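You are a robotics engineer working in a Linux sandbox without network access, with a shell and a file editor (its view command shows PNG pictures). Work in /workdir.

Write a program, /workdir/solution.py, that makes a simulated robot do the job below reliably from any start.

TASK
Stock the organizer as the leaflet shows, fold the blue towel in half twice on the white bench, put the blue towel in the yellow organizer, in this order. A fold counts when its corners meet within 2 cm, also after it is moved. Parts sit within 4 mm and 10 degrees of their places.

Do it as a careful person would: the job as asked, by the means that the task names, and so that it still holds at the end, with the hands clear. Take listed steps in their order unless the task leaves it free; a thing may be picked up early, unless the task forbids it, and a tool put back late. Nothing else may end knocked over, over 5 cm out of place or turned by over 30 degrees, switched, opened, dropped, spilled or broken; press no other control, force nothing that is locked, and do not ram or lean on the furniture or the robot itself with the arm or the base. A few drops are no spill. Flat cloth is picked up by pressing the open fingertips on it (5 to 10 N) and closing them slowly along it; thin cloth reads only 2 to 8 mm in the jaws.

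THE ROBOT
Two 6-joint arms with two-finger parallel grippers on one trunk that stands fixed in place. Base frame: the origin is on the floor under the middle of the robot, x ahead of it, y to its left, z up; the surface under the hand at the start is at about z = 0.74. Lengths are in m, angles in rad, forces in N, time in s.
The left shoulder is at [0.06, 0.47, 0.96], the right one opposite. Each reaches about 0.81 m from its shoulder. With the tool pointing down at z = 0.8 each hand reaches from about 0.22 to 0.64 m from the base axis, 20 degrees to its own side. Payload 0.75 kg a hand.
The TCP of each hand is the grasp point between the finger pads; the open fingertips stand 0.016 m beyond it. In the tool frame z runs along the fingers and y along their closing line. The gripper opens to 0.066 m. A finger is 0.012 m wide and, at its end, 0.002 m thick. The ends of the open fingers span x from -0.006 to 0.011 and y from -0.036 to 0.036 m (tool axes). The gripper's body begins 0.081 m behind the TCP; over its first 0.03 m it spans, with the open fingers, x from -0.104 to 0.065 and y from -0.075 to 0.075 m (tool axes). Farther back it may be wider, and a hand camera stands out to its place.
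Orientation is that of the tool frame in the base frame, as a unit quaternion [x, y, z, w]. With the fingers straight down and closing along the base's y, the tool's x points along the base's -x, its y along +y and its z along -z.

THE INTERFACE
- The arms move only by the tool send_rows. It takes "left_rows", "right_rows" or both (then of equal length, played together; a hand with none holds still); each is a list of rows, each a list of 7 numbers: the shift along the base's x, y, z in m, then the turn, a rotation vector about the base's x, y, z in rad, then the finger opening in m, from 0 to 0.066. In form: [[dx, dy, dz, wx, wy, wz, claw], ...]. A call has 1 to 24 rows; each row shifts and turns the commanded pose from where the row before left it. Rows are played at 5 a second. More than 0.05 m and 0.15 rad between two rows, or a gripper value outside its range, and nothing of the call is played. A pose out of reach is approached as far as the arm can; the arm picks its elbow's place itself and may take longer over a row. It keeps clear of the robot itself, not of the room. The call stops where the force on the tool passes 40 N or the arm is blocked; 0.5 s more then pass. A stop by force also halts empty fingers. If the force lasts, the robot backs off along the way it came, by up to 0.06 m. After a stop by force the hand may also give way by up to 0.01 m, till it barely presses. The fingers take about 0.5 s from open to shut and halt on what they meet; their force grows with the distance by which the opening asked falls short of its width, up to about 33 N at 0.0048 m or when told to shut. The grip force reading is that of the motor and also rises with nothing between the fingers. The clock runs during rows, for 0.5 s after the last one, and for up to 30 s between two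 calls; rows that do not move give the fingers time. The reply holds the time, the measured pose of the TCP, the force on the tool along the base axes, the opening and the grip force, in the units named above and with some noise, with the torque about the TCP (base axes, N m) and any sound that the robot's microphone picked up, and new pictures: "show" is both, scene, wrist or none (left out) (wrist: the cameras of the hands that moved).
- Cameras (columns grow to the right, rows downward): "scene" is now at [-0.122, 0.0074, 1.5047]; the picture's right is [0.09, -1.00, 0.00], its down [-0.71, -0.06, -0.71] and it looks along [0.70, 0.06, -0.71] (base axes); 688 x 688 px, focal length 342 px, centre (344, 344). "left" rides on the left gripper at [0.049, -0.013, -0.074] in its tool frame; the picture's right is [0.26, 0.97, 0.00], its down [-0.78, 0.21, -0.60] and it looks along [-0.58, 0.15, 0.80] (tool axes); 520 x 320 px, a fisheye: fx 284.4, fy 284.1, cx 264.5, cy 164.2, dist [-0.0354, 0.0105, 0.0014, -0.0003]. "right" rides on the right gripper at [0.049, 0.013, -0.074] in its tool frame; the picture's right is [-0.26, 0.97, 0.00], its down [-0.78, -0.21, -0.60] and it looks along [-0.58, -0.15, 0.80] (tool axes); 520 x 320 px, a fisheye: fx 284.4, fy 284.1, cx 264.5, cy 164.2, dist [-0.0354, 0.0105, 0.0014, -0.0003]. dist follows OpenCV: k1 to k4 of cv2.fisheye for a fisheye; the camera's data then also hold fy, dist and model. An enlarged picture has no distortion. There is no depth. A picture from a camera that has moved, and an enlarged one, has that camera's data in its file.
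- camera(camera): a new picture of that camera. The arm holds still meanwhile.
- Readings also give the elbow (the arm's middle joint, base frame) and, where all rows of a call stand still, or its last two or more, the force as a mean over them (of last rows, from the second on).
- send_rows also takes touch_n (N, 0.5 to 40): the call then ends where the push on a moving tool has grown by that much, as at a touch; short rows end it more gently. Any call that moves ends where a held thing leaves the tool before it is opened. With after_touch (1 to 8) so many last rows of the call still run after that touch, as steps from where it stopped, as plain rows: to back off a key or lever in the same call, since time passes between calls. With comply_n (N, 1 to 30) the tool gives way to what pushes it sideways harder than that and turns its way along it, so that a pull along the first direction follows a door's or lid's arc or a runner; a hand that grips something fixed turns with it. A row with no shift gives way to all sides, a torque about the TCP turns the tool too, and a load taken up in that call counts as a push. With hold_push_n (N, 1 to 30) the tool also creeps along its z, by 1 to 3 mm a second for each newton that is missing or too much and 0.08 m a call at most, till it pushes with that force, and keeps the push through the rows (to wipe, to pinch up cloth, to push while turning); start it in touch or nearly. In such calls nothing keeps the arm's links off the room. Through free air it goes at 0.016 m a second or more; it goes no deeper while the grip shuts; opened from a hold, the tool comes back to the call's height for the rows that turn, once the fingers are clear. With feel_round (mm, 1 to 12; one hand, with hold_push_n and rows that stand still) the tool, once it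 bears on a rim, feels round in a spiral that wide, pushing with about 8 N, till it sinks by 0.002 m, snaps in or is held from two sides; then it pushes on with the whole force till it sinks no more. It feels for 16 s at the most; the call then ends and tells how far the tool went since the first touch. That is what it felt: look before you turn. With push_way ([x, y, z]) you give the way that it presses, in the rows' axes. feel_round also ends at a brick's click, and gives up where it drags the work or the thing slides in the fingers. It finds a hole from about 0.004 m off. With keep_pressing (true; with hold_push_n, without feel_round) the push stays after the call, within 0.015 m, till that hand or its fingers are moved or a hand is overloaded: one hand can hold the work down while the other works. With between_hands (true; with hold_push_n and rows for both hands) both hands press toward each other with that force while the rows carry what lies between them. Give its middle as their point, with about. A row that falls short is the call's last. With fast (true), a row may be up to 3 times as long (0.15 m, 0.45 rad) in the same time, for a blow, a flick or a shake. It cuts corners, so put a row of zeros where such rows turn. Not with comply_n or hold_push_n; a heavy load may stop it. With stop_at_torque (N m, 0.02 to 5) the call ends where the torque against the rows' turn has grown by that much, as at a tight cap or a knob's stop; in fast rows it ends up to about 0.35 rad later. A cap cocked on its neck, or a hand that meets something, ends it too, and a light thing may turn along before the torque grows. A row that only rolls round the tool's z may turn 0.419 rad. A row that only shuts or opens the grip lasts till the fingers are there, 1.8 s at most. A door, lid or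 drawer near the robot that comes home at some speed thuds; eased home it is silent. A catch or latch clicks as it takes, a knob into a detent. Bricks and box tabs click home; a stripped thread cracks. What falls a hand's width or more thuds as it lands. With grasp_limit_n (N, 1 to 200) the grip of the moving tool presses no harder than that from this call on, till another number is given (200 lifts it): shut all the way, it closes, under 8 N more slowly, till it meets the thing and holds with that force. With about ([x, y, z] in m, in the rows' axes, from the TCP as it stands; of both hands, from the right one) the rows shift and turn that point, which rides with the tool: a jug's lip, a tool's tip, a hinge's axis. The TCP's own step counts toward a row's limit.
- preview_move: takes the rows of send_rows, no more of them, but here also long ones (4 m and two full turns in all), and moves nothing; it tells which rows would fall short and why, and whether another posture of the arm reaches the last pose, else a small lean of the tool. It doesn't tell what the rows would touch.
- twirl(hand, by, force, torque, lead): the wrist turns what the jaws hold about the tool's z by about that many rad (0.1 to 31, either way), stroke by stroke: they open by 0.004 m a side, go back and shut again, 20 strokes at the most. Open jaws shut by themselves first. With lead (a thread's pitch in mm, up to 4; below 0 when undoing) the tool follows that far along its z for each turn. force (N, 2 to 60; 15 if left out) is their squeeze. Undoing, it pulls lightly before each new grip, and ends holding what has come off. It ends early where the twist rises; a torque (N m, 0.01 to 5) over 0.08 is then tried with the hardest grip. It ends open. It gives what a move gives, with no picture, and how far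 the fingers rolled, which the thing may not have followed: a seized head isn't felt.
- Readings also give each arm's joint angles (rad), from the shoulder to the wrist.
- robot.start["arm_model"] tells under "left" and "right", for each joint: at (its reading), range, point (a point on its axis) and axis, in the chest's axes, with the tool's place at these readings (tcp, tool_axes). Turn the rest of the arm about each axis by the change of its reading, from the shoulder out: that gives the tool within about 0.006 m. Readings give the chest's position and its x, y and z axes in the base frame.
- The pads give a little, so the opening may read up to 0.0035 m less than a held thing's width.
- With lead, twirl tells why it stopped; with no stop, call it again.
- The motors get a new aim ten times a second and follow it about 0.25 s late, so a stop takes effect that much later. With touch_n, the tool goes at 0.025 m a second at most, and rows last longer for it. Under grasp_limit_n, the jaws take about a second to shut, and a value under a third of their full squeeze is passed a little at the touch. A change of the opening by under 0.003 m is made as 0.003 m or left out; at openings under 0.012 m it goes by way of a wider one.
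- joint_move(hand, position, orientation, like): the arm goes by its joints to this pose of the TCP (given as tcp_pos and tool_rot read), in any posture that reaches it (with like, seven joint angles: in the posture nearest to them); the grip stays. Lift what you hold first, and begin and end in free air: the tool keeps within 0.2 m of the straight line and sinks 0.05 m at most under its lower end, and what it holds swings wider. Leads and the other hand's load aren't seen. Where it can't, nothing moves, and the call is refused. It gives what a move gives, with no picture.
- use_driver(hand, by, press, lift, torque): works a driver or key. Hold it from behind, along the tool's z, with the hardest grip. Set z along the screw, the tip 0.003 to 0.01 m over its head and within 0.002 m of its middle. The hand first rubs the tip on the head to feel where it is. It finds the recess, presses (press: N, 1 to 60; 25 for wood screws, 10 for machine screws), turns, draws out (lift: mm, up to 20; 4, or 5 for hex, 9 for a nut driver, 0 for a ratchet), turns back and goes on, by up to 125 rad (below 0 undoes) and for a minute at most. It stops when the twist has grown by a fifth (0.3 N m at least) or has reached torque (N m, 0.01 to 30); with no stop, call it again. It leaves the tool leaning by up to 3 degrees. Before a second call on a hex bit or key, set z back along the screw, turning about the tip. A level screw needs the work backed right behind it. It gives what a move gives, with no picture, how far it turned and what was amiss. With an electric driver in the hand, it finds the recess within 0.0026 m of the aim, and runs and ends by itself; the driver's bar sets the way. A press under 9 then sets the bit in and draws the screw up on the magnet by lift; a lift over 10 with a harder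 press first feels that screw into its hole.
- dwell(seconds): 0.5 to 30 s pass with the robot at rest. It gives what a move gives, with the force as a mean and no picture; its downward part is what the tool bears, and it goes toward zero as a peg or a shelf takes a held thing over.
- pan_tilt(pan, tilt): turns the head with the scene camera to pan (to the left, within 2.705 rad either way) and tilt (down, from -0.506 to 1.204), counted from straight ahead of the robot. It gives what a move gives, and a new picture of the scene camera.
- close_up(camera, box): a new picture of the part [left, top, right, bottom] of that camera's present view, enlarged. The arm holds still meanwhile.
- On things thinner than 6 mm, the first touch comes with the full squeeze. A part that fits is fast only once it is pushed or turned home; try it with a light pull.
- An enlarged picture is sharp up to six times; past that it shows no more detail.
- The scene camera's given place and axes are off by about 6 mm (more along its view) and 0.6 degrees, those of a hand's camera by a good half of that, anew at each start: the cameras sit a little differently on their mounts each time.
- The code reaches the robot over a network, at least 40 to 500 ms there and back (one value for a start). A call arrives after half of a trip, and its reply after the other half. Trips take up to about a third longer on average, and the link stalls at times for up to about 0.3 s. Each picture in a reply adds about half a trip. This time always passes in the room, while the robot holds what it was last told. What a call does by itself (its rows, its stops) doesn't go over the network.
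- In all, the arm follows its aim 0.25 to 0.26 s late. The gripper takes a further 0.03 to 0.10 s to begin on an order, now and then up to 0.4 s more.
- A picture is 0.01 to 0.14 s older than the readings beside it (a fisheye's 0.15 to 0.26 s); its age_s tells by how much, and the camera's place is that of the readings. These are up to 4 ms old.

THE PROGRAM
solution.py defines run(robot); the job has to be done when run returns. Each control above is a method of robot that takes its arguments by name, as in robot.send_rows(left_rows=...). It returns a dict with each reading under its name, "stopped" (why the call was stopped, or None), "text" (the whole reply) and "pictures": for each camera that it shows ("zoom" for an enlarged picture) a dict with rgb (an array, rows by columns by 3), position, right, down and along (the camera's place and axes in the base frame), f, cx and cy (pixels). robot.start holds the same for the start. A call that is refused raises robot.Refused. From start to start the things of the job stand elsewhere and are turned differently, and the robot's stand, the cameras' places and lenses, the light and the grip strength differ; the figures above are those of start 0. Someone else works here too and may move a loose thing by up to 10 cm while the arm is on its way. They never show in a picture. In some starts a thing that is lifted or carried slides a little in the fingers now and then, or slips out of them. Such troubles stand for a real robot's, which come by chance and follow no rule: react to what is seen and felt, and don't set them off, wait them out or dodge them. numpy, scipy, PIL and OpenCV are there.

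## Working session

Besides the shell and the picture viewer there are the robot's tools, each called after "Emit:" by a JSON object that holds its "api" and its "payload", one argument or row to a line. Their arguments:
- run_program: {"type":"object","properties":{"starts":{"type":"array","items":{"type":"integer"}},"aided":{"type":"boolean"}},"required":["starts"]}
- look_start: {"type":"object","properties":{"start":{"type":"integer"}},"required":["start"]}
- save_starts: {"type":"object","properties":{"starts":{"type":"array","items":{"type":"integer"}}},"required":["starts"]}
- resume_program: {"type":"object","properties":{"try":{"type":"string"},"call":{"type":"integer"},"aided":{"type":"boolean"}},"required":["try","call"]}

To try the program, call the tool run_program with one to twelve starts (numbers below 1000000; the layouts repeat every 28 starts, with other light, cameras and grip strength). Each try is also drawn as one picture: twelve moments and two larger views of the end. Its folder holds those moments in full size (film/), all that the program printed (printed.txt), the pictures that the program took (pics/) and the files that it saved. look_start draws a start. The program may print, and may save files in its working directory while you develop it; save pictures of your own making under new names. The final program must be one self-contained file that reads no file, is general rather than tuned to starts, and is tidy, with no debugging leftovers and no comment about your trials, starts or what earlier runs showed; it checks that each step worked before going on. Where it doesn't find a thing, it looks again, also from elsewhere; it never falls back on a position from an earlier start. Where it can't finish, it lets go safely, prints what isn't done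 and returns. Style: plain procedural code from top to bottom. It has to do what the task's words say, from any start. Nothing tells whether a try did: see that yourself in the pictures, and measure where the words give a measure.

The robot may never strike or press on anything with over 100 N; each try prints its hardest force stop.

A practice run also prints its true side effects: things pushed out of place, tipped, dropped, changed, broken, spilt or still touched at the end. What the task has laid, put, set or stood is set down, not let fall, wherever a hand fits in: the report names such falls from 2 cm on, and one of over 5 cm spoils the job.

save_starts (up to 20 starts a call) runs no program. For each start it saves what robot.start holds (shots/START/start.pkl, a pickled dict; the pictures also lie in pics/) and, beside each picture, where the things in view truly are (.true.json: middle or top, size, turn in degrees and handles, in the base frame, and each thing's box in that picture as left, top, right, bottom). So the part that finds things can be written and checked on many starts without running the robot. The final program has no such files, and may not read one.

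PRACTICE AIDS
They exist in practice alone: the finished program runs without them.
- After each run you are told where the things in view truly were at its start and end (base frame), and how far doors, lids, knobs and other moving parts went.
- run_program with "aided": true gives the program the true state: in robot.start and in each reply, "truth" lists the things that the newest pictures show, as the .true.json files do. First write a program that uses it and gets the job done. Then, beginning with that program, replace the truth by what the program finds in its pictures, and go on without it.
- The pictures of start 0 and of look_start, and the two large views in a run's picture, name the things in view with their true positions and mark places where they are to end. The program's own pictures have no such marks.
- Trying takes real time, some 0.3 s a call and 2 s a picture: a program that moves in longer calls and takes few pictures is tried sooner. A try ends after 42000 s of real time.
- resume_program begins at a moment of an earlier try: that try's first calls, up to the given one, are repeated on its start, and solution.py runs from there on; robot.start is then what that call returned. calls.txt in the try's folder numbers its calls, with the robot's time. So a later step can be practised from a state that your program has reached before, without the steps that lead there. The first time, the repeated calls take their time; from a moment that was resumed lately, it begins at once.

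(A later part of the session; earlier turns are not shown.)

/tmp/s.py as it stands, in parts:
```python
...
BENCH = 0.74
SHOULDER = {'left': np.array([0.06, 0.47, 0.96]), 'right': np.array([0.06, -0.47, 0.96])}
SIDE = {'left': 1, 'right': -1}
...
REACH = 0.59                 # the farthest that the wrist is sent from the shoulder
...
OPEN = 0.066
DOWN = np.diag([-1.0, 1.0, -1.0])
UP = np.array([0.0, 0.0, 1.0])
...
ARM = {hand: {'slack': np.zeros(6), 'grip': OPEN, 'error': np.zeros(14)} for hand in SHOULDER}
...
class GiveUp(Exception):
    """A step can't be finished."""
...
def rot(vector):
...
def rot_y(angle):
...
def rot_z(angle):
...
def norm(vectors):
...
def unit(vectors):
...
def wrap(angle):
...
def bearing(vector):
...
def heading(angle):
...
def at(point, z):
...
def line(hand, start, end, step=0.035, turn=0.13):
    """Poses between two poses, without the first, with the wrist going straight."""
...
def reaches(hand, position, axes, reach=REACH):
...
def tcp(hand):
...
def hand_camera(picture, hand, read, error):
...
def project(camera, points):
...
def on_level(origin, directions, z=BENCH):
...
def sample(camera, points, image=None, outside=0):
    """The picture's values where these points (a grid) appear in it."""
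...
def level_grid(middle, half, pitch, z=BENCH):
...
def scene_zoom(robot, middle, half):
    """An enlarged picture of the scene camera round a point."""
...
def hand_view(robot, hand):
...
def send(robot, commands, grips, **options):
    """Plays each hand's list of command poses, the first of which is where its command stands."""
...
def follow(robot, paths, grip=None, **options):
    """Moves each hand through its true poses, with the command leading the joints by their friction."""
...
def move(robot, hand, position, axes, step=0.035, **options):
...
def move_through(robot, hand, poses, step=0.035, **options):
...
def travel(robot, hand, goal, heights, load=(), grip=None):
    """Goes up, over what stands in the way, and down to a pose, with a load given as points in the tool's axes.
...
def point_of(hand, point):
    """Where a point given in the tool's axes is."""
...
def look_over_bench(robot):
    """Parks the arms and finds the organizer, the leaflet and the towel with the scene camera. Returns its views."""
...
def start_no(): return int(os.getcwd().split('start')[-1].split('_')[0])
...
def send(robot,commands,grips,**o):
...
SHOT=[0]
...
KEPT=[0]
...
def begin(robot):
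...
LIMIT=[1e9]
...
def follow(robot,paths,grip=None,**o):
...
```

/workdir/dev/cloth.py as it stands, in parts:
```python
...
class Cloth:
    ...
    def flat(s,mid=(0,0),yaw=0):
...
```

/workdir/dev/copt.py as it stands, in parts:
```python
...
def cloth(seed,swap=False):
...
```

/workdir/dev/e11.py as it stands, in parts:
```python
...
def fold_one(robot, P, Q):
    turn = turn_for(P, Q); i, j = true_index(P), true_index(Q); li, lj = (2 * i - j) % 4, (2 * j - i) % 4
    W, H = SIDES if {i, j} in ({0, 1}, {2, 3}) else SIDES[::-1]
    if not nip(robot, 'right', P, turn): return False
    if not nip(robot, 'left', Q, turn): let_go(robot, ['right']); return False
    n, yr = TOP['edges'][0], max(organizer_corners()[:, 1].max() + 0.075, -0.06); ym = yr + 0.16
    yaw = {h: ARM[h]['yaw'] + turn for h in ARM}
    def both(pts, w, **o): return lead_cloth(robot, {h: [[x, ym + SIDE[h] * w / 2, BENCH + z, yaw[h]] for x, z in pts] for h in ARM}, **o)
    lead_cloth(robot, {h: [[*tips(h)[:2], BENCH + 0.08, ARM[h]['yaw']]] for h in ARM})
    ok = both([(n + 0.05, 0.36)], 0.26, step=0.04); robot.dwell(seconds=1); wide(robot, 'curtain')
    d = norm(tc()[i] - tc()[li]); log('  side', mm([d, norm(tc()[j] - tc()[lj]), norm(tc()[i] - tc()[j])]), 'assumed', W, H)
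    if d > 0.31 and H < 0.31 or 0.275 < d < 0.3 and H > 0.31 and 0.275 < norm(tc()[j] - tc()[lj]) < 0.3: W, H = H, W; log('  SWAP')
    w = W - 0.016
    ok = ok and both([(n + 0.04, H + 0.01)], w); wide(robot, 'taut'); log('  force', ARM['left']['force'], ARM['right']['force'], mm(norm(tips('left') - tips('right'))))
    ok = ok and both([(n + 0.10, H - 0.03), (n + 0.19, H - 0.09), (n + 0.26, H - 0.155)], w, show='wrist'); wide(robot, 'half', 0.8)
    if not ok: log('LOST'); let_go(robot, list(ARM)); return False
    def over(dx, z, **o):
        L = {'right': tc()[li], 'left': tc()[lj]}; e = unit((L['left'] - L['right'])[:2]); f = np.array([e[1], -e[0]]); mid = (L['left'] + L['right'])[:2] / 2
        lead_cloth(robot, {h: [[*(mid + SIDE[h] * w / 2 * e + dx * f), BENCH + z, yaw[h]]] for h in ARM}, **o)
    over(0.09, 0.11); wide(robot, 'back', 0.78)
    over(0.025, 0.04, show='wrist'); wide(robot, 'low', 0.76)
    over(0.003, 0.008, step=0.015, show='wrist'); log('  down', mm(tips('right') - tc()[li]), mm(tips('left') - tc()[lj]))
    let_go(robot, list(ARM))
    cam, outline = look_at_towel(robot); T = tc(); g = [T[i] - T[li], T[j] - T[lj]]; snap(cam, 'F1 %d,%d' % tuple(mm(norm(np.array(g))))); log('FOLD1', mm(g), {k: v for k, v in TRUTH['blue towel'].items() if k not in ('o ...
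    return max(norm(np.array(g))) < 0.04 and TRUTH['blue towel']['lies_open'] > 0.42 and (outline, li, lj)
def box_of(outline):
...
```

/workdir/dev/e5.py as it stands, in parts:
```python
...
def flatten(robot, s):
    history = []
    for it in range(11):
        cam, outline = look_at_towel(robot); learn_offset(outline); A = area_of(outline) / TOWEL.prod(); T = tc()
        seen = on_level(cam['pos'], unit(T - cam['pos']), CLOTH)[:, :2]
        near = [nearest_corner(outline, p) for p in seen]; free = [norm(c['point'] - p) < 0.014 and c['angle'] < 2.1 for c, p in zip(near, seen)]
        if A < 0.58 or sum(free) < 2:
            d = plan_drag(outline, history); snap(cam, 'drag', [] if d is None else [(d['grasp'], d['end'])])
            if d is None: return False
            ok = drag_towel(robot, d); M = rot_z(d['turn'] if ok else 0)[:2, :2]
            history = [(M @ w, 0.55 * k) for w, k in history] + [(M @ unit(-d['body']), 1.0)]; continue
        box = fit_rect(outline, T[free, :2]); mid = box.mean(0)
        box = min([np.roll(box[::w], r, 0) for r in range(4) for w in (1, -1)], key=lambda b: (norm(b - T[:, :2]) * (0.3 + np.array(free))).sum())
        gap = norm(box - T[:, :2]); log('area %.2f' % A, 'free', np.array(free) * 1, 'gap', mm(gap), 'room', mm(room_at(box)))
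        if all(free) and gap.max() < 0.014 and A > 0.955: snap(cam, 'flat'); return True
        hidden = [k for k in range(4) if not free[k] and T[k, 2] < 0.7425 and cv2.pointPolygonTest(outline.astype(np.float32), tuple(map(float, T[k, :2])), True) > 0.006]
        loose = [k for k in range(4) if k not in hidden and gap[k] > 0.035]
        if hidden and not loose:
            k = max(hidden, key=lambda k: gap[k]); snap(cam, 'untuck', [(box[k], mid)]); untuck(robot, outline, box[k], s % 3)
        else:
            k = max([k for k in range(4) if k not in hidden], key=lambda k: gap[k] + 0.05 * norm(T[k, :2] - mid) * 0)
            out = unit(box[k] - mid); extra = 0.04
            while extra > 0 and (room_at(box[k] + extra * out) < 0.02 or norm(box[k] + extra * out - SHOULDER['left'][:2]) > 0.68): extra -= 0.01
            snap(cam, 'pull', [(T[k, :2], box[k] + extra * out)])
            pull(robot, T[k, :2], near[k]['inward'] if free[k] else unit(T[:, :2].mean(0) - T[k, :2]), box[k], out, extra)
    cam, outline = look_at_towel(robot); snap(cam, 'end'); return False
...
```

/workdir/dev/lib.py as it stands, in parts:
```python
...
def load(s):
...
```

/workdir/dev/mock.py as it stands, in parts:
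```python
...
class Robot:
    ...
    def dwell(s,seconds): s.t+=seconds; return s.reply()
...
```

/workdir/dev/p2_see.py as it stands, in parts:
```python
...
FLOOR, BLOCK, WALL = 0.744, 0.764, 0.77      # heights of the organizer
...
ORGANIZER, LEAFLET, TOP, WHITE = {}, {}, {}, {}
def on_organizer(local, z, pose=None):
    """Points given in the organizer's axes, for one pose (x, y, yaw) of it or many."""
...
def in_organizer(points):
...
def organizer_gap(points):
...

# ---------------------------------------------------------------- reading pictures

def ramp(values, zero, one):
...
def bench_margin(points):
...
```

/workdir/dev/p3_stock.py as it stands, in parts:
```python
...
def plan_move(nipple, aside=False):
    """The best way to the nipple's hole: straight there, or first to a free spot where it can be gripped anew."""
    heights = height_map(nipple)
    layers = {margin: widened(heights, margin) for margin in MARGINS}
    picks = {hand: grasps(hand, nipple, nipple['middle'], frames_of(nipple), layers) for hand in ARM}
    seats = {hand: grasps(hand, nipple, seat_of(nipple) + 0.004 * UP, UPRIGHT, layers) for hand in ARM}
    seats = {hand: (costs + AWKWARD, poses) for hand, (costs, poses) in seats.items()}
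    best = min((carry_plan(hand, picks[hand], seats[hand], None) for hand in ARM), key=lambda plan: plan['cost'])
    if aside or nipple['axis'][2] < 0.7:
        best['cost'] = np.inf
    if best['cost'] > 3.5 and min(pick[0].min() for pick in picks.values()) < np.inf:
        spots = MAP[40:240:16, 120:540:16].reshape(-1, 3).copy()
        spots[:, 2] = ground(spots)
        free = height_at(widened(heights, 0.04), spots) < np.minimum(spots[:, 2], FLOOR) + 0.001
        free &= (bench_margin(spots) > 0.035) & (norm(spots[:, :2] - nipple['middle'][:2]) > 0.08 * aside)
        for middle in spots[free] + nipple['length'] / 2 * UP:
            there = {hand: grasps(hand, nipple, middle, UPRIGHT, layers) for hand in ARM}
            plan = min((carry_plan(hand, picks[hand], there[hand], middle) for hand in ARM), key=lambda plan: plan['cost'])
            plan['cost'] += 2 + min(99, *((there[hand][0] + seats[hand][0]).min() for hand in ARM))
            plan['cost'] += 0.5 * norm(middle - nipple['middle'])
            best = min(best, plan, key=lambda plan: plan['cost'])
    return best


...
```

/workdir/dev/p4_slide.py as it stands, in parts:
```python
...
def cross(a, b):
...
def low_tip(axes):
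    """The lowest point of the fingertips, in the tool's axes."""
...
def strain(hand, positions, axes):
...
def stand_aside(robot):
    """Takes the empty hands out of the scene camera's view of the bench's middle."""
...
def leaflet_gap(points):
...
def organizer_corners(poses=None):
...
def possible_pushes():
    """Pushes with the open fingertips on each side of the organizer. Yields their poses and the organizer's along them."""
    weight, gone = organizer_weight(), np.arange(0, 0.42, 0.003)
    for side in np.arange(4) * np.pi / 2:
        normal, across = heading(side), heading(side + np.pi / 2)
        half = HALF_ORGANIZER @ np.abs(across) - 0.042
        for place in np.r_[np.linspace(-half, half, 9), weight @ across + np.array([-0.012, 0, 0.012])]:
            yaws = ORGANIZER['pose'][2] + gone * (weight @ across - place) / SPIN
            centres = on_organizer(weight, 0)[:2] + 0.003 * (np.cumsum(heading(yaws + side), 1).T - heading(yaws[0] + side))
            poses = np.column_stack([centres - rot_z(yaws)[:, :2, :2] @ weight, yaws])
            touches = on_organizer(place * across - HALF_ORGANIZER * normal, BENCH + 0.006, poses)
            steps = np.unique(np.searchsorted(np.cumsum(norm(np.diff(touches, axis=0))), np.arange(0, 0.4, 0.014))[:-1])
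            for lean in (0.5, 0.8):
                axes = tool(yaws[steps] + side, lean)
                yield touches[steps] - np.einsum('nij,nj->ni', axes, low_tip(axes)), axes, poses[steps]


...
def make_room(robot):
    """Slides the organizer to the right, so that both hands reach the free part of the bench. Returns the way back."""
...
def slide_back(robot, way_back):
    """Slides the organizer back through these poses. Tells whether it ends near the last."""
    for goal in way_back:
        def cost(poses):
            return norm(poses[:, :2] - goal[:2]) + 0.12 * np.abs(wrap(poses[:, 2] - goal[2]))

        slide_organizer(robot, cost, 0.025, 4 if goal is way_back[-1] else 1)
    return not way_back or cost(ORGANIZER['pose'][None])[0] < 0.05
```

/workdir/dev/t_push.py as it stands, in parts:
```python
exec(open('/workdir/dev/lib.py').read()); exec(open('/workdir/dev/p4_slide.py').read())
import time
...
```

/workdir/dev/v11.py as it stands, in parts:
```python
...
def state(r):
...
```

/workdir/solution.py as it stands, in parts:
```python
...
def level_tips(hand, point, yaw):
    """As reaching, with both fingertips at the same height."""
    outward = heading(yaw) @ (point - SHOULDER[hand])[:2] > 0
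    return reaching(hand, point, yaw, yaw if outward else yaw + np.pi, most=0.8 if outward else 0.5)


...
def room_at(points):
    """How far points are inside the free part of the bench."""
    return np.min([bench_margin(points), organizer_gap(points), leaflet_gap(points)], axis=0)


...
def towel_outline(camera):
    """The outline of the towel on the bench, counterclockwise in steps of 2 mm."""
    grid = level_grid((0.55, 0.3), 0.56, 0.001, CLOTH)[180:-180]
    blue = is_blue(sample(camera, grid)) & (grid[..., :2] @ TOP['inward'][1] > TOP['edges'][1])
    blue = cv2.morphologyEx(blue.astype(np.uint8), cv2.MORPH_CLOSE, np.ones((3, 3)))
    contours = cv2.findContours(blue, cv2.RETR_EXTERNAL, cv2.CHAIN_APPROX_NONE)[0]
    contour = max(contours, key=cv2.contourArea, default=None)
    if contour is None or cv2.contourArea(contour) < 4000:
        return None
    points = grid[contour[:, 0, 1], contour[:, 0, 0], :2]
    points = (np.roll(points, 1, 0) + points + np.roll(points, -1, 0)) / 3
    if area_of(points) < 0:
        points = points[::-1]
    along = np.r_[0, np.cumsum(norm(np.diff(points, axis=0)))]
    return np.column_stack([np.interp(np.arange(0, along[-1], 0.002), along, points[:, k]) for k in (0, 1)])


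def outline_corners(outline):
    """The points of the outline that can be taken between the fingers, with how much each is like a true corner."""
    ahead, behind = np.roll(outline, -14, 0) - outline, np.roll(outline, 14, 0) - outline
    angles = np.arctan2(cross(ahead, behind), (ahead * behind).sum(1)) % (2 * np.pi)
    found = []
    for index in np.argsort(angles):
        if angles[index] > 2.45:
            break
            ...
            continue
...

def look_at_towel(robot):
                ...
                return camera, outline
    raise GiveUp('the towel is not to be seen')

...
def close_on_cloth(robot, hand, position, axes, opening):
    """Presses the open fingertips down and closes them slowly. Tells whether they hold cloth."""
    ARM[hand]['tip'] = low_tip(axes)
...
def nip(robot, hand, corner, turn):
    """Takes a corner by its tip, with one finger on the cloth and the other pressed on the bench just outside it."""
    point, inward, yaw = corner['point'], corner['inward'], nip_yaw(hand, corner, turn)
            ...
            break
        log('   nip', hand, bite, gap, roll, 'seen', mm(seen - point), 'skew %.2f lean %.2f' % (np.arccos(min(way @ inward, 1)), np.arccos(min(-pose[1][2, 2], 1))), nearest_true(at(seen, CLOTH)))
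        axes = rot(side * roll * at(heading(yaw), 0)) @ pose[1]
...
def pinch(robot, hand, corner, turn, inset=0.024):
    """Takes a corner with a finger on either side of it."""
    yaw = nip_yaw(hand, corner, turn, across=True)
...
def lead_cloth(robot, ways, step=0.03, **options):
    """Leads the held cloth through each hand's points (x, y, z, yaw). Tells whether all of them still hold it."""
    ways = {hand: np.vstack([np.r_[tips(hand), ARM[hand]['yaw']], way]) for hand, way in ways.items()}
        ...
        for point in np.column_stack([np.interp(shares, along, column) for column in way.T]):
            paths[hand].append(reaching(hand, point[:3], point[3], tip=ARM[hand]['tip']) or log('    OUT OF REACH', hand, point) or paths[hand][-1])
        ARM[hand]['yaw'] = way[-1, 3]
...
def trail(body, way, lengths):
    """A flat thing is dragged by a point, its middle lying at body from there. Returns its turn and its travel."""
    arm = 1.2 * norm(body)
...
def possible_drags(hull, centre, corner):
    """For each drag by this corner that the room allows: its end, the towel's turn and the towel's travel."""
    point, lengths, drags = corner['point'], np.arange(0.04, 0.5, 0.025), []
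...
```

```bash
cd /workdir; sed -i 's/slide_organizer(robot, cost, 0.025, 4 if goal/slide_organizer(robot, cost, 0.03, 4 if goal/' dev/p4_slide.py; cat > dev/p5_towel.py <<'E'


# ---------------------------------------------------------------- seeing the towel

CLOTH = BENCH + 0.002
SIDES = np.array([0.297, 0.333])
TOWEL = {'middle': np.array([0.5, 0.3])}


def is_blue(rgb):
    colour = cv2.GaussianBlur(rgb.astype(np.float32), (0, 0), 0.7)
    return (colour[..., 2] > 1.25 * colour[..., 0] + 4) & (colour[..., 2] > 1.05 * colour[..., 1])


def area_of(outline):
    return cross(outline, np.roll(outline, -1, 0)).sum() / 2


def centre_of(outline):
    ahead = np.roll(outline, -1, 0)
    return cross(outline, ahead) @ (outline + ahead) / (6 * area_of(outline))


def towel_outline(camera):
    """The outline of the towel on the bench, counterclockwise in steps of 2 mm."""
    grid = level_grid((0.55, 0.2), 0.68, 0.001, CLOTH)[260:-300]
    blue = is_blue(sample(camera, grid)) & (grid[..., :2] @ TOP['inward'][1] > TOP['edges'][1])
    blue = cv2.morphologyEx(blue.astype(np.uint8), cv2.MORPH_CLOSE, np.ones((3, 3)))
    contours = cv2.findContours(blue, cv2.RETR_EXTERNAL, cv2.CHAIN_APPROX_NONE)[0]
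    contour = max(contours, key=cv2.contourArea, default=None)
    if contour is None or cv2.contourArea(contour) < 4000:
        return None
    points = grid[contour[:, 0, 1], contour[:, 0, 0], :2]
    points = (np.roll(points, 1, 0) + points + np.roll(points, -1, 0)) / 3
    if area_of(points) < 0:
        points = points[::-1]
    along = np.r_[0, np.cumsum(norm(np.diff(points, axis=0)))]
    return np.column_stack([np.interp(np.arange(0, along[-1], 0.002), along, points[:, k]) for k in (0, 1)])


def outline_corners(outline):
    """The points of the outline that can be taken between the fingers, with how much each is like a true corner."""
    ahead, behind = np.roll(outline, -14, 0) - outline, np.roll(outline, 14, 0) - outline
    angles = np.arctan2(cross(ahead, behind), (ahead * behind).sum(1)) % (2 * np.pi)
    found = []
    for index in np.argsort(angles):
        if angles[index] > 2.45:
            break
        if any(norm(outline[index] - other['point']) < 0.04 for other in found):
            continue
        straight = []
        for way in (1, -1):
            side = outline[(index + way * np.arange(2, 160)) % len(outline)]
            lengths = [n for n in range(8, 158, 6) if np.abs(cross(side[:n] - side[0], unit(side[n] - side[0]))).max() < 0.004]
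            straight.append(0.002 * max(lengths, default=4))
        square = np.exp(-((angles[index] - np.pi / 2) / 0.6) ** 2)
        found.append({'point': outline[index], 'inward': unit(unit(ahead[index]) + unit(behind[index])),
                      'angle': angles[index], 'straight': straight,
                      'quality': square * (0.4 + 0.3 * sum(min(length / 0.15, 1) for length in straight))})
    return found


def near_corners(outline):
    """The right and the left corner on the side of the robot, with their middle lines squared to the edge between them."""
    corners = outline_corners(outline)
    pair = {hand: dict(min(corners, key=lambda corner: corner['point'] @ [1, -SIDE[hand]])) for hand in ARM}
    edge = bearing(pair['left']['point'] - pair['right']['point'])
    for hand, corner in pair.items():
        corner['inward'] = heading(edge - np.pi / 2 - SIDE[hand] * np.pi / 4)
    return pair


def edge_length(pair):
    return norm(pair['left']['point'] - pair['right']['point'])


def look_at_towel(robot):
    """The towel's outline in the scene camera's view."""
    stand_aside(robot)
    middle = at(TOWEL['middle'], CLOTH)
    for half in (0.25, 0.36, 0.6, 0.3):
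        camera = scene_zoom(robot, middle, half)
        outline = towel_outline(camera)
        if outline is not None:
            middle = at(centre_of(outline), CLOTH)
            pixels = project(camera, np.column_stack([outline, np.full(len(outline), CLOTH)]))
            if pixels.min() > 4 and (pixels.max(0) < np.subtract(camera['rgb'].shape[1::-1], 5)).all():
                TOWEL['middle'] = middle[:2]
                TOWEL['camera'] = camera  #dev
                learn_offset(outline)  #dev
                return outline
    raise GiveUp('the towel is not to be seen')


def corner_in(camera, corner):
    """Where a camera shows this corner, or None."""
    grid = level_grid(corner['point'], 0.032, 0.0005, CLOTH)
    blue = cv2.morphologyEx(is_blue(sample(camera, grid)).astype(np.uint8), cv2.MORPH_OPEN, np.ones((3, 3)))
    shifts = grid[blue > 0, :2] - corner['point']
    if len(shifts) < 200:
        return None
    depth = shifts @ corner['inward'] + 0.3 * np.abs(cross(shifts, corner['inward']))
    shift = shifts[depth < depth.min() + 0.001].mean(0)
    return corner['point'] + shift if norm(shift) < 0.025 else None


def edge_points(camera, middle):
    """The points near a place where the towel borders on the bare bench."""
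    grid = level_grid(middle, 0.13, 0.001, CLOTH)
    rgb = sample(camera, grid)
    blue = is_blue(rgb)
    bare = ~blue & (rgb[..., 0] > 0.75 * np.median(np.r_[rgb[blue, 2], 100]))
    return grid[blue & (cv2.dilate(bare.astype(np.uint8), np.ones((3, 3))) > 0), :2]


def edge_distances(points, tip, inward):
    """How far a point lies inside the two straight edges of a corner, the clockwise one first."""
    slopes, distances = np.meshgrid(np.arange(-0.3, 0.31, 0.015), np.arange(-0.003, 0.03, 0.001))
    found = []
    for side in (-1, 1):
        way = heading(bearing(inward) + side * np.pi / 4)
        along, outside = (points - tip) @ way, side * cross(way, points - tip)
        near = (0.025 < along) & (along < 0.12) & (np.abs(outside) < 0.06)
        misses = outside[near] - distances[..., None] - slopes[..., None] * along[near]
        support = np.exp(-(misses / 0.0015) ** 2).sum(-1) * (1 - 2 * slopes ** 2)
        log('      edge', side, mm(distances.flat[support.argmax()]), '%.2f %.0f' % (slopes.flat[support.argmax()], support.max()))
        found += [distances.flat[support.argmax()]] * bool(support.max() > 22)
    return np.resize(found or [0.01], 2)


# ---------------------------------------------------------------- handling cloth

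def reaching(hand, point, yaw, toward=None, most=1.2, tip=None, ease=0):
    """The pose with the fingertips at a point that leans toward a heading as little as the reach asks for, or None."""
    toward = bearing(point - SHOULDER[hand]) if toward is None else toward
    leans = np.arange(0, most, 0.02)
    axes = rot_z(toward) @ rot_y(-leans) @ rot_z(yaw - toward) @ DOWN
    positions = point - np.einsum('nij,nj->ni', axes, low_tip(axes) if tip is None else tip + 0 * axes[:, 0])
    fine = reaches(hand, positions, axes) & reaches(hand, positions - 0.008 * UP, axes)
    best = np.argmin(leans + ease * strain(hand, positions, axes) + 10 * ~fine)
    return (positions[best], axes[best]) if fine.any() else None


def level_tips(hand, point, yaw):
    """As reaching, with both fingertips at the same height."""
    outward = heading(yaw) @ (point - SHOULDER[hand])[:2] > 0
    return reaching(hand, point, yaw, yaw if outward else yaw + np.pi, most=0.8 if outward else 0.5)


def tips(hand):
    return point_of(hand, ARM[hand]['tip'])


def holds_cloth(hand):
    return ARM[hand]['width'] > 0.0008


def grip_yaw(hand, corner, turn, across=False):
    """The yaw for taking a corner that is then turned by so much, closing along its middle line or across it. Or None."""
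    point, options = at(corner['point'] + (0.024 if across else 0.008) * corner['inward'], CLOTH), []
    outward = bearing(point - SHOULDER[hand])
    for skew in (0, 0.25, -0.25) + (0.5, -0.5) * across:
        for half in (0, np.pi):
            yaw = outward + wrap(bearing(corner['inward']) + np.pi / 2 * (not across) + skew + half - outward)
            pose, twist = level_tips(hand, point, yaw), max(abs(yaw - outward), abs(yaw + turn - outward))
            if pose is not None and twist < 2.6 and (across or pose[1][2, 2] < -0.88):
                options.append((np.arccos(min(-pose[1][2, 2], 1)) + abs(skew) + 0.1 * twist, yaw))
    return min(options, default=(0, None))[1]


def can_take(hand, corner, turn):
    return (room_at(corner['point']) > 0.01 and organizer_gap(corner['point']) > 0.035
            and any(grip_yaw(hand, corner, turn, across) is not None for across in (False, True)))


def hover(robot, hand, position, axes, opening):
    """Brings the open fingertips over a place. Returns the hand's camera."""
    for _ in range(2):
        over = [(at(position, 0.89) - 0.03 * axes[:, 2] * [1, 1, 0], axes)] * bool(norm((tcp(hand)[0] - position)[:2]) > 0.05)
        reply = move_through(robot, hand, over + [(position + 0.04 * UP, axes)], 0.048, grip=opening, show='wrist')
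        if not reply['stopped']:
            break
    return hand_camera(reply['pictures'][hand], hand, ARM[hand]['read'], ARM[hand]['error'])


def close_on_cloth(robot, hand, position, axes, opening, drift=(0, 0)):
    """Presses the open fingertips down and closes them slowly. Tells whether they hold cloth."""
    ARM[hand]['tip'] = low_tip(axes)
    move(robot, hand, position + 0.01 * UP, axes, 0.02, grip=opening)
    move(robot, hand, position - at(0.5 * (tcp(hand)[0] - position), 0.004), axes, 0.007)
    log('    down', mm(tcp(hand)[0] - position))
    shares = np.r_[0, 0, np.linspace(0, 1, int(opening / 0.013) + 2)]
    send(robot, {hand: [(share * at(drift, 0), DOWN) for share in shares]}, {hand: opening * (1 - shares[1:])}, hold_push_n=7)
    ARM[hand]['slack'][1] = 1
    move(robot, hand, at(tcp(hand)[0], position[2] + 0.01), axes, 0.008, grip=0)
    log('    closed', hand, ARM[hand]['width'], nearest_true(tips(hand)), 'moved', mm(tcp(hand)[0] - position))
    if not holds_cloth(hand):
        let_go(robot, [hand])
    return 'tip' in ARM[hand]


def nip(robot, hand, corner, turn, layers=1, drift=(0, 0)):
    """Takes a corner by its tip, with one finger on the cloth and the other pressed on the bench just outside it."""
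    corner, yaw = dict(corner), grip_yaw(hand, corner, turn)
    if yaw is None:
        return False
    side = np.sign(heading(yaw + np.pi / 2) @ corner['inward'])
    for attempt in range(3):
        bite = 0.023 + 0.002 * (layers + attempt)
        opening = bite + 0.01
        middle = bite * corner['inward'] - opening / 2 * side * heading(yaw + np.pi / 2)
        pose = level_tips(hand, at(corner['point'] + middle, CLOTH), yaw)
        seen = None if pose is None else corner_in(hover(robot, hand, *pose, opening), corner)
        if seen is None:
            log('   nip: not seen', hand, pose is None)
            break
        log('   nip', hand, layers, 'seen', mm(seen - corner['point']), 'lean %.2f' % np.arccos(min(-pose[1][2, 2], 1)), nearest_true(at(seen, CLOTH)))
        axes = rot(side * (0.02 + 0.03 * layers) * at(heading(yaw), 0)) @ pose[1]
        position = pose[0] + at(seen - corner['point'], 0) + (pose[1] - axes) @ low_tip(axes)
        ARM[hand].update(yaw=yaw, inner=side)
        if close_on_cloth(robot, hand, position, axes, opening, drift):
            return True
        corner['point'] = seen
    return False


def pinch(robot, hand, corner, turn):
    """Takes a corner with a finger on either side of it."""
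    yaw = grip_yaw(hand, corner, turn, across=True)
    if yaw is None:
        return False
    pose = level_tips(hand, at(corner['point'] + 0.024 * corner['inward'], CLOTH), yaw)
    log('   pinch', hand, 'lean %.2f' % np.arccos(min(-pose[1][2, 2], 1)), nearest_true(at(corner['point'], CLOTH)))
    ARM[hand].update(yaw=yaw, inner=0)
    return corner_in(hover(robot, hand, *pose, OPEN), corner) is not None and close_on_cloth(robot, hand, *pose, OPEN)


def take_corner(robot, hand, corner, turn):
    return nip(robot, hand, corner, turn) or pinch(robot, hand, corner, turn)


def held_inside(robot, hand, corner):
    """How far inside its two edges a corner is held that has just been taken."""
    cameras = hand_view(robot, hand), scene_zoom(robot, tips(hand) + at(0.04 * corner['inward'], 0), 0.12)
    dump(cameras[0], 'heldw', hand=hand, corner=corner); dump(cameras[1], 'helds', hand=hand, corner=corner)
    return edge_distances(np.vstack([edge_points(camera, tips(hand)) for camera in cameras]), tips(hand)[:2], corner['inward'])


def held_place(corner, inside):
    """Where the fingertips are when the corner that they hold so far inside its edges lies on this one."""
    return corner['point'] + inside @ heading(bearing(corner['inward']) + np.array([1, -1]) * np.pi / 4).T


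def let_go(robot, hands, opening=0.022):
    send(robot, {hand: [ARM[hand]['read']] * 2 for hand in hands}, {hand: [opening] for hand in hands})
    follow(robot, {hand: line(hand, tcp(hand), (tcp(hand)[0] + 0.04 * UP, tcp(hand)[1]), 0.02) for hand in hands})
    for hand in hands:
        ARM[hand].pop('tip', None)


def lead_cloth(robot, ways, step=0.03):
    """Leads the held cloth through each hand's points (x, y, z, yaw). Tells whether all of them still hold it."""
    ways = {hand: np.vstack([np.r_[tips(hand), ARM[hand]['yaw']], way]) for hand, way in ways.items()}
    lengths = np.max([norm(np.diff(way, axis=0) * [1, 1, 1, 0.2]) for way in ways.values()], axis=0)
    along = np.r_[0, np.cumsum(lengths + 1e-6)]
    shares, paths = np.linspace(0, along[-1], int(along[-1] / step) + 2)[1:], {}
    for hand, way in ways.items():
        paths[hand] = [tcp(hand)]
        for point in np.column_stack([np.interp(shares, along, column) for column in way.T]):
            pose = reaching(hand, point[:3], point[3], tip=ARM[hand]['tip'], ease=25)
            if pose is None: log('    OUT OF REACH', hand, point)  #dev
            paths[hand].append(pose or paths[hand][-1])
        ARM[hand]['yaw'] = way[-1, 3]
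    done = 0
    for _ in range(3):
        if not follow(robot, {hand: path[done + 1:] for hand, path in paths.items()})['stopped']:
            break
        done = min(np.argmin(sum(norm([pose[0] for pose in path] - tcp(hand)[0]) for hand, path in paths.items())), len(shares) - 1)
    return all(holds_cloth(hand) for hand in ways)


def lay_corners(robot, places, level):
    """Sets the held corners down and smooths them outward. Each place is (where the fingertips go, where the corner is to lie)."""
    for _ in range(2):
        if max(norm(tips(hand) - at(place, level)) for hand, (place, _) in places.items()) > 0.003:
            lead_cloth(robot, {hand: [[*place, level, ARM[hand]['yaw']]] for hand, (place, _) in places.items()}, 0.012)
    log('   placed', *[mm(tips(hand) - at(places[hand][0], level)) for hand in places], [ARM[hand]['width'] for hand in places], true_gaps())
    send(robot, {hand: [ARM[hand]['read']] * 2 for hand in places}, {hand: [0.009] for hand in places})
    ends = {hand: place + 0.7 * (corner - place) + 0.006 * unit(corner - place) for hand, (place, corner) in places.items()}
    lead_cloth(robot, {hand: [[*end, height, ARM[hand]['yaw']] for height in (level, level - 0.008)] for hand, end in ends.items()}, 0.007)
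    log('   pressed', *[mm(tips(hand) - at(ends[hand], level)) for hand in places], true_gaps())
    let_go(robot, list(places), 0.009)


# ---------------------------------------------------------------- pulling the towel open

def room_at(points):
    """How far points are inside the free part of the bench."""
    return np.min([bench_margin(points), organizer_gap(points), leaflet_gap(points)], axis=0)


def within_reach(hand, points):
    return (0.2 < norm(points - SHOULDER[hand][:2])) & (norm(points - SHOULDER[hand][:2]) < 0.655)


def trail(body, way, lengths):
    """A flat thing is dragged by a point, its middle lying at body from there. Returns its turn and its travel."""
    arm = 1.2 * norm(body)
    before = wrap(bearing(-body) - way)
    after = 2 * np.arctan(np.tan(before / 2) * np.exp(-lengths / arm))
    return after - before, lengths + arm * np.log(np.cos(before / 2) ** 2 / np.cos(after / 2) ** 2)


def possible_drags(hand, hull, centre, corner):
    """For each drag by this corner that the room allows: its end, the towel's turn and the towel's travel."""
    point, lengths, drags = corner['point'], np.arange(0.04, 0.5, 0.025), []
    least = min(room_at(hull).min() - 0.02, 0.0)
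    for way in bearing(point - centre) + np.radians(np.arange(-90, 91, 10)):
        turns, travels = trail(centre - point, way, lengths)
        ends = point + lengths[:, None] * heading(way)
        hulls = ends[:, None] + (hull - point) @ np.swapaxes(rot_z(turns), 1, 2)[:, :2, :2]
        fine = (room_at(hulls).min(1) > least) & (room_at(ends) > 0.035) & within_reach(hand, ends) & (organizer_gap(ends) > 0.055)
        for k in range(np.argmin(np.r_[fine, False])):
            drags.append({'hand': hand, 'corner': corner, 'end': ends[k], 'turn': turns[k], 'travel': travels[k],
                          'way': way, 'hull': hulls[k], 'body': centre - point})
    return drags


def carried(drag, points):
    return drag['end'] + (points - drag['corner']['point']) @ rot_z(drag['turn'])[:2, :2].T


def plan_drag(outline, history):
    """The drag that pulls out the most cloth or brings a corner to the right hand, also counting the next one. Or None."""
    hull = cv2.approxPolyDP(cv2.convexHull(outline.astype(np.float32)), 0.006, True)[:, 0].astype(float)
    centre, corners = centre_of(outline), outline_corners(outline)
    for corner in corners:
        out = unit(corner['point'] - centre)
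        corner['short'] = max(norm(SIDES) - np.ptp(hull @ out), 0)
        corner['fresh'] = 1 / (1 + 3 * sum(weight * max(out @ way, 0) ** 4 for way, weight in history))

    def gain(drag):
        corner, right = drag['corner'], SHOULDER['right'][:2]
        spread = min(drag['travel'], 1.6 * corner['short'] + 0.02, 0.28)
        handed = ramp(norm(drag['end'] - right), 0.68, 0.6) - ramp(norm(corner['point'] - right), 0.68, 0.6)
        return corner['quality'] * corner['fresh'] * (spread + 0.25 * max(handed, 0)) * (1 - 0.25 * abs(drag['turn']))

    best = (0, None)
    for corner in corners:
        hand = next((hand for hand in ARM if can_take(hand, corner, 0)), None)
        drags = sorted(possible_drags(hand, hull, centre, corner) if hand else [], key=lambda drag: -gain(drag))
        for drag in drags[:6] + drags[6::12]:
            later = [0]
            for other in corners:
                moved = dict(other, point=carried(drag, other['point']))
                if other is not corner and other['quality'] > 0.25 and within_reach('left', moved['point']) and room_at(moved['point']) > 0.01:
                    later += map(gain, possible_drags('left', drag['hull'], carried(drag, centre), moved))
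            score = gain(drag) + 0.3 * max(later) + 0.1 * min(room_at(drag['hull']).min(), 0)
            if score > best[0]:
                best = (score, drag)
    return best[1]


def drag_towel(robot, drag):
    hand, corner = drag['hand'], drag['corner']
    if not take_corner(robot, hand, corner, drag['turn']):
        return False
    start, way = tips(hand)[:2], []
    length = norm(drag['end'] - start)
    for gone in np.linspace(0, length, 8)[1:]:
        way.append([*(start + gone * unit(drag['end'] - start)), CLOTH + min(0.014, 0.004 + 0.2 * (length - gone)),
                    ARM[hand]['yaw'] + trail(drag['body'], drag['way'], gone)[0]])
    if lead_cloth(robot, {hand: way}) and ARM[hand]['inner']:
        outward = -ARM[hand]['inner'] * heading(ARM[hand]['yaw'] + np.pi / 2)
        lay_corners(robot, {hand: (tips(hand)[:2], tips(hand)[:2] + 0.015 * outward)}, CLOTH + 0.003)
    else:
        let_go(robot, [hand])
    TOWEL['middle'] = carried(drag, corner['point'] + drag['body'])
    return True


def turn_for(pair):
    return wrap(np.pi / 2 - bearing(pair['left']['point'] - pair['right']['point']))


def best_pair(outline):
    """The two corners, one for each hand, that most likely are the ends of one edge. Returns that likelihood too."""
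    corners, best = outline_corners(outline), (0, None)
    for pair in ({'right': right, 'left': left} for right in corners for left in corners if left is not right):
        edge, turn = bearing(pair['left']['point'] - pair['right']['point']), turn_for(pair)
        angles = np.array([wrap(edge - bearing(pair['right']['inward'])), wrap(bearing(pair['left']['inward']) - edge - np.pi)])
        square = np.exp(-np.sum(((angles * np.sign(angles.sum()) - np.pi / 4) / 0.55) ** 2))
        score = (np.sqrt(pair['left']['quality'] * pair['right']['quality']) * (0.25 + 0.75 * square) * (1 - 0.1 * abs(turn))
                 * ramp(edge_length(pair), 0.18, 0.27) * ramp(edge_length(pair), 0.36, 0.34))
        if score > best[0] and abs(turn) < 1.9 and all(can_take(hand, pair[hand], turn) for hand in ARM):
            best = (score, pair)
    return best


def lead_edge(robot, stations, width, step=0.03):
    """Carries the edge held by both hands through stations (x, z over the bench), square to the robot and so wide."""
    edge, middle = tips('left') - tips('right'), fold_corner()[1] + 0.01 + width / 2
    start = np.r_[(tips('left') + tips('right')) / 2, norm(edge), wrap(bearing(edge) - np.pi / 2)]
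    goals = np.array([[x, middle, BENCH + z, width, 0] for x, z in stations])
    states = np.vstack([np.linspace(start, goals[0], 7)[1:], goals[1:]])
    return lead_cloth(robot, {hand: [[*(state[:2] + SIDE[hand] * state[3] / 2 * heading(state[4] + np.pi / 2)), state[2],
                                      ARM[hand]['yaw'] + state[4] - start[4]] for state in states] for hand in ARM}, step)


def fold_corner():
    """Where the towel's near right corner is to lie for folding."""
    return np.array([max(TOP['edges'][0] + 0.035, 0.27), max(organizer_corners()[:, 1].max() + 0.05, -0.015)])


def hang_and_lay(robot, width, length):
    """Lifts the held edge till the towel hangs free and lays its lower half down. Returns the corners that lie, or None."""
    x, y = fold_corner()
    lead_cloth(robot, {hand: [[*tips(hand)[:2], BENCH + 0.07, ARM[hand]['yaw']]] for hand in ARM})
    if not lead_edge(robot, [(x + 0.02, length + 0.04)], width, 0.04):
        return None
    robot.dwell(seconds=1)
    wide(robot, 'curtain')  #dev
    ahead, stations = 0.18, [(x - 0.025, length + 0.01), (x + 0.03, length - 0.03), (x + 0.115, length - 0.09)]
    for _ in range(3):
        if not lead_edge(robot, stations + [(x + ahead, length - 0.155)], width):
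            return None
        camera = scene_zoom(robot, np.array([x + 0.06, y + 0.16, CLOTH]), 0.23)
        outline = towel_outline(camera)
        if outline is None:
            return None
        lying = near_corners(outline)
        short = x - min(corner['point'][0] for corner in lying.values())
        dump(camera, 'half'); log('   lying', *[(mm(c['point']), '%.0f' % np.degrees(c['angle']), mm(c['straight']), nearest_true(at(c['point'], CLOTH))) for c in lying.values()], mm(edge_length(lying)))
        if short < 0.012 or x + ahead > 0.6:
            break
        ahead, stations = min(ahead + short, 0.61 - x), []
    TOWEL['middle'] = np.array([x + 0.12, y + 0.16])
    return lying


def lay_rest(robot):
    """Lays the rest of the towel down behind the part that lies, and lets go."""
    lead_cloth(robot, {hand: [[min(tips(hand)[0] + 0.06, 0.62), tips(hand)[1], BENCH + 0.07, ARM[hand]['yaw']]] for hand in ARM})
    let_go(robot, list(ARM), 0.03)


def spread_towel(robot, pair):
    """Hangs the towel from two corners and lays it down, so that its other two lie flat in front of the robot."""
    if not take_corner(robot, 'right', pair['right'], turn_for(pair)):
        return
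    if not take_corner(robot, 'left', pair['left'], turn_for(pair)):
        return let_go(robot, ['right'])
    hang_and_lay(robot, np.clip(norm(tips('left') - tips('right')) - 0.004, 0.24, 0.3), 0.32)
    lay_rest(robot)


# ---------------------------------------------------------------- folding the towel

def full_edge(pair):
    """Which of the towel's sides lies flat between these corners, or None."""
    side = int(edge_length(pair) > 0.306)
    square = all(abs(corner['angle'] - np.pi / 2) < 0.36 for corner in pair.values())
    return side if square and -0.024 < edge_length(pair) - SIDES[side] < 0.009 else None


def fold_once(robot, pair):
    """Hangs the towel from these corners, lays half of it down and brings them onto the two that lie."""
    width, length = np.roll(SIDES, full_edge(pair))
    inside = {}
    for hand in ('right', 'left'):
        drift = 0.011 * len(inside) * unit(pair['right']['point'] - pair['left']['point'])
        if not nip(robot, hand, pair[hand], turn_for(pair), drift=drift):
            return let_go(robot, list(inside)) if inside else None
        inside[hand] = held_inside(robot, hand, pair[hand])
    held = width - inside['right'][0] - inside['left'][1]
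    log('  held width', mm([held, norm(tips('left') - tips('right'))]))
    lying = hang_and_lay(robot, held - 0.006, length)
    if lying is None or abs(edge_length(lying) - width) > 0.03:
        return lay_rest(robot)
    places = {hand: held_place(lying[hand], inside[hand]) for hand in ARM}
    excess = max(norm(places['left'] - places['right']) - held + 0.002, 0) * unit(places['left'] - places['right'])
    places = {hand: place - SIDE[hand] * excess / 2 for hand, place in places.items()}
    if not lead_cloth(robot, {hand: [[place[0] + x, place[1], BENCH + z, ARM[hand]['yaw']] for x, z in ((0.085, 0.11), (0.02, 0.04))]
                              for hand, place in places.items()}):
        return let_go(robot, list(ARM))
    wide(robot, 'low', 0.76)  #dev
    lay_corners(robot, {hand: (places[hand], places[hand] - (norm(inside[hand]) + 0.001) * lying[hand]['inward']) for hand in ARM}, CLOTH + 0.005)
    TOWEL['middle'] = fold_corner() + [0.08, 0.16]
    return True


def fold_again(robot, outline):
    """Brings the two left corners of the folded towel onto its two right ones."""
    pair = near_corners(outline)
    if not nip(robot, 'left', pair['left'], -np.pi / 2, layers=2):
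        return False
    inside, yaw = held_inside(robot, 'left', pair['left']), ARM['left']['yaw']
    place, start = held_place(pair['right'], inside[::-1]), tips('left')[:2]
    way = [[*(start + share * (place - start)), BENCH + height * edge_length(pair), yaw - turned * np.pi / 2]
           for share, height, turned in ((0.2, 0.22, 0.15), (0.5, 0.44, 0.5), (0.8, 0.34, 0.85), (0.94, 0.15, 1))]
    if not lead_cloth(robot, {'left': way}):
        return let_go(robot, ['left'])
    wide(robot, 'f2', 0.76)  #dev
    lay_corners(robot, {'left': (place, place - (norm(inside) + 0.001) * pair['right']['inward'])}, CLOTH + 0.008)
    TOWEL['middle'] = pair['right']['point'] + 0.08
    return True


def box_of(outline):
    """The sides of the smallest box round an outline, the shorter first, and the share of it that the outline fills."""
    sides = np.sort(cv2.minAreaRect(outline.astype(np.float32))[1])
    return sides, area_of(outline) / sides.prod()


def fold_towel(robot):
    """Opens the heap, folds the towel twice and returns its outline."""
    history, least = [], 0.42
    for _ in range(24):
        outline = look_at_towel(robot)
        pair = near_corners(outline)
        log('LOOK', 'area %.2f' % (area_of(outline) / SIDES.prod()), mm(edge_length(pair)), ['%.0f' % np.degrees(c['angle']) for c in pair.values()], [mm(c['straight']) for c in pair.values()])
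        if (full_edge(pair) is not None and area_of(outline) > 0.6 * SIDES.prod() and min(min(c['straight']) for c in pair.values()) > 0.04
                and all(room_at(pair[hand]['point']) > 0.01 and grip_yaw(hand, pair[hand], turn_for(pair)) is not None for hand in ARM)):
            snap('fold', [(pair['right']['point'], pair['left']['point'])])
            if fold_once(robot, pair):
                outline = look_at_towel(robot)
                snap('F1'); log('FOLD1', true_gaps(), box_of(outline))
                if fold_again(robot, outline):
                    outline = look_at_towel(robot)
                    snap('F2'); log('FOLD2', true_gaps(), box_of(outline))
                    return outline
            continue
        score, pair = best_pair(outline)
        drag = plan_drag(outline, history) if score < least else None
        if drag is not None:
            snap('drag %.2f' % score, [(drag['corner']['point'], drag['end'])])
            turn = drag['turn'] * drag_towel(robot, drag)
            history = [(rot_z(turn)[:2, :2] @ way, 0.6 * weight) for way, weight in history + [(-unit(drag['body']), 1.6)]]
            least *= 0.75
        elif pair is not None:
            snap('pair %.2f' % score, [(pair['right']['point'], pair['left']['point'])])
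            spread_towel(robot, pair)
            history, least = [], 0.3
        else:
            break
    raise GiveUp('the towel could not be folded')


# ---------------------------------------------------------------- putting the towel away

def put_towel_in(robot, outline):
    """Carries the folded towel by its four corners and lays it in the tray, ending beside the shortest nipples."""
    corner, half = near_corners(outline)['right'], norm(SIDES) / 4
    way, tray = heading(ORGANIZER['pose'][2] + 0.75 * np.pi), on_organizer([0.063, 0], 0)[:2]
    turn = wrap(2 * (bearing(way) - bearing(corner['inward']))) / 2
    if not nip(robot, 'right', corner, turn, layers=4):
        return False
    inside, yaw, start = norm(held_inside(robot, 'right', corner)), ARM['right']['yaw'], tips('right')[:2]
    lead_cloth(robot, {'right': [[*(start + 0.03 * corner['inward']), BENCH + 0.08, yaw]]})
    wide(robot, 'lifted', 0.76)  #dev
    lead_cloth(robot, {'right': [[*(start + 0.12 * corner['inward']), BENCH + 0.2, yaw], [*(start + 0.13 * corner['inward']), BENCH + 0.28, yaw]]})
    lead_cloth(robot, {'right': [[*(tray - 0.125 * way), BENCH + z, yaw + turn] for z in (0.28, 2 * half - inside + 0.01)]})
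    robot.dwell(seconds=1)
    dump(scene_zoom(robot, at(tray, 0.83), 0.25), 'hang')
    lead_cloth(robot, {'right': [[*(tray + x * way), FLOOR + z - inside / 2, yaw + turn] for x, z in ((-0.07, 0.18), (0.0, 0.125), (0.06, 0.06))]}, 0.02)
    lay_corners(robot, {'right': (tray + (half - inside) * way, tray + (half + 0.001) * way)}, FLOOR + 0.009)
    TOWEL['middle'] = tray
    return True
E
cat > dev/x_towel.py <<'E'

def mm(v, d=0): return ((np.asarray(v) * 1e3).round(d) if d else (np.asarray(v) * 1e3).round().astype(int)).ravel().tolist()
OFFS = []
def tc(): return corners() + (at(np.median(OFFS, 0), 0) if OFFS else 0)
def learn_offset(outline):
    C = outline_corners(outline)
    for p in corners():
        c = min(C, key=lambda c: norm(c['point'] - p[:2]))
        if p[2] < 0.7425 and abs(c['angle'] - 1.57) < 0.3 and norm(c['point'] - p[:2]) < 0.018: OFFS.append(c['point'] - 0.001 * c['inward'] - p[:2])
def nearest_true(p):
    if 'blue towel' not in TRUTH: return ''
    k = np.argmin(norm(tc() - p)); return 'c%d%s' % (k, str(mm(tc()[k] - p)).replace(' ', ''))
def true_gaps():
    if 'blue towel' not in TRUTH: return ''
    T = tc(); return ' '.join('%d-%d%s' % (j, i, str(mm(T[j] - T[i])).replace(' ', '')) for i in range(4) for j in range(4) if (T[i][2], i) < (T[j][2], j) and norm(T[i] - T[j]) < 0.07)
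def snap(tag,arrows=(),mid=(0.52,0.2),half=0.33):
    cam=TOWEL['camera']; g=level_grid(mid,half,0.001,0.743); im=sample(cam,g)[::-1,::-1,::-1].copy()
    px=lambda q:(int((mid[1]+half-q[1])*1e3),int((mid[0]+half-q[0])*1e3)); T=TRUTH.get('blue towel')
    for k,p in enumerate(tc() if T else []):
        u=px(on_level(cam['pos'],unit(p-cam['pos']),0.743))
        cv2.circle(im,u,3,(0,0,255),1); cv2.putText(im,'%d:%d'%(k,round((p[2]-0.74)*1e3)),(u[0]+5,u[1]),0,0.7,(0,0,255),2)
    for a,b in arrows: cv2.arrowedLine(im,px(a),px(b),(0,160,0),2,tipLength=0.08)
    cv2.putText(im,'s%d.%d %s'%(start_no(),SHOT[0],tag),(5,36),0,1.2,(0,100,0),3)
    cv2.imwrite('top%02d.png'%SHOT[0],im); dump(cam,tag,'top%02d.pkl'%SHOT[0]); SHOT[0]+=1
    log('TOP',SHOT[0]-1,tag,T and T['lies_open'],T and mm(tc()))
def dump(cam,tag,fn=None,**more):
    if fn is None: fn='w%03d_%s.pkl'%(KEPT[0],tag); KEPT[0]+=1
    T=TRUTH.get('blue towel')
    pickle.dump(dict(more,cam=cam,tag=tag,truth=T,tc=T and tc(),top=dict(TOP,towel=None),org=dict(ORGANIZER),leaf=dict(LEAFLET),pose={h:tcp(h) for h in ARM},tips={h:tips(h) for h in ARM if 'tip' in ARM[h]}),open(fn,'wb'))
def wide(robot, tag, z=0.9):
    cam = scene_zoom(robot, at(fold_corner() + [0.07, 0.16], z), 0.25); dump(cam, tag); log('  ', tag, mm(tc()) if 'blue towel' in TRUTH else '', [ARM[h]['width'] for h in ARM], true_gaps())
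E
cat > dev/e12.py <<'E'

def run(robot):
    begin(robot); LIMIT[0] = TRUTH['time'] + 300
    try:
        look_over_bench(robot); home = ORGANIZER['pose']
        back = make_room(robot)
        outline = fold_towel(robot)
        if put_towel_in(robot, outline):
            outline = look_at_towel(robot); snap('T', mid=(0.52, -0.15)); log('PUT', true_gaps(), box_of(outline), mm(in_organizer(centre_of(outline))))
            log('BACK', slide_back(robot, back), mm(ORGANIZER['pose'] - home), true_gaps())
    except GiveUp as e: log('GIVEUP', e)
E
cat > /tmp/t_pair.py <<'E'
exec(open('/workdir/dev/lib.py').read())
for f in ('p4_slide','p5_towel'): exec(open(f'/workdir/dev/{f}.py').read())
def log(*a): pass
for fn in sorted(glob.glob('/workdir/runs/025_start*/top*.pkl')):
    d=pickle.load(open(fn,'rb')); TOP.update(d['top']); ORGANIZER.update(d['org']); LEAFLET.update(d['leaf'])
    if d['tag'][0] in 'FT': continue
    ORGANIZER['pose']=ORGANIZER['pose']+[0,-0.08-organizer_corners()[:,1].max(),0]
    o=towel_outline(d['cam']); s,p=best_pair(o); t=''
    if p: t=' '.join('c%d:%d'%(np.argmin(norm(d['tc'][:,:2]-c['point'])),1e3*norm(d['tc'][:,:2]-c['point']).min()) for c in p.values())+' L%d'%(1e3*edge_length(p))
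    print(fn[23:-4],d['tag'],d['truth']['lies_open'],'%.2f'%s,t,full_edge(near_corners(o)),end=' | ')
E
python3 /tmp/t_pair.py
```

```text
0/top00 drag 0.36 0.00  None | 0/top01 drag 0.36 0.00  None | 0/top02 pair 0.64 0.27 c2:11 c3:2 L273 None | 0/top03 pair 0.65 0.32 c2:11 c3:3 L274 None | 0/top05 drag 0.46 0.87 c1:143 c3:98 L295 0 | 1/top00 drag 0.29 0.00  None | 1/top01 drag 0.57 0.29 c2:38 c3:3 L256 None | 1/top02 pair 0.73 0.21 c1:4 c0:1 L279 None | 1/top04 drag 0.34 0.00  None | 1/top05 drag 0.34 0.13 c2:41 c0:102 L293 None | 2/top00 pair 0.38 0.22 c2:7 c3:0 L258 None | 3/top00 drag 0.27 0.00  None | 3/top01 drag 0.5 0.00  None | 3/top02 drag 0.67 0.00  None | 3/top03 drag 0.9 0.00  None | 3/top04 drag 0.88 0.00  None | 3/top05 drag 0.87 0.00  None | 3/top06 drag 0.88 0.00  None | 3/top07 drag 0.9 0.00  None | 3/top08 drag 0.88 0.00  None | 4/top00 drag 0.3 0.00  None | 4/top01 pair 0.4 0.13 c2:60 c0:58 L228 None | 4/top03 pair 0.49 0.76 c2:131 c0:115 L296 None | 4/top05 pair 0.48 0.93 c2:103 c0:160 L295 0 | 6/top00 drag 0.31 0.00  None | 6/top01 drag 0.67 0.64 c1:34 c2:1 L307 None | 6/top02 drag 0.75 0.00  None | 6/top03 pair 0.76 0.50 c1:5 c2:1 L322 None | 6/top05 pair 0.44 0.70 c0:13 c3:15 L327 1 | 7/top00 drag 0.28 0.00  None | 7/top01 pair 0.62 0.17 c2:50 c3:3 L250 None | 7/top02 drag 0.24 0.13 c2:2 c0:0 L225 None | 7/top03 drag 0.3 0.00  0 | 7/top04 drag 0.55 0.12 c2:2 c3:117 L344 None | 8/top00 drag 0.34 0.00  None | 8/top01 pair 0.54 0.65 c2:6 c3:0 L281 None | 8/top02 drag 0.57 0.61 c2:10 c3:1 L279 None | 8/top03 drag 0.72 0.00  None | 8/top04 pair 0.91 0.83 c2:2 c1:2 L328 1 | 9/top00 drag 0.3 0.00  None | 9/top01 drag 0.31 0.00  None | 9/top02 drag 0.57 0.54 c1:31 c2:1 L295 None | 9/top03 drag 0.75 0.00  None | 9/top04 drag 0.76 0.00  0 | 9/top05 drag 0.87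 0.00  None | 
```

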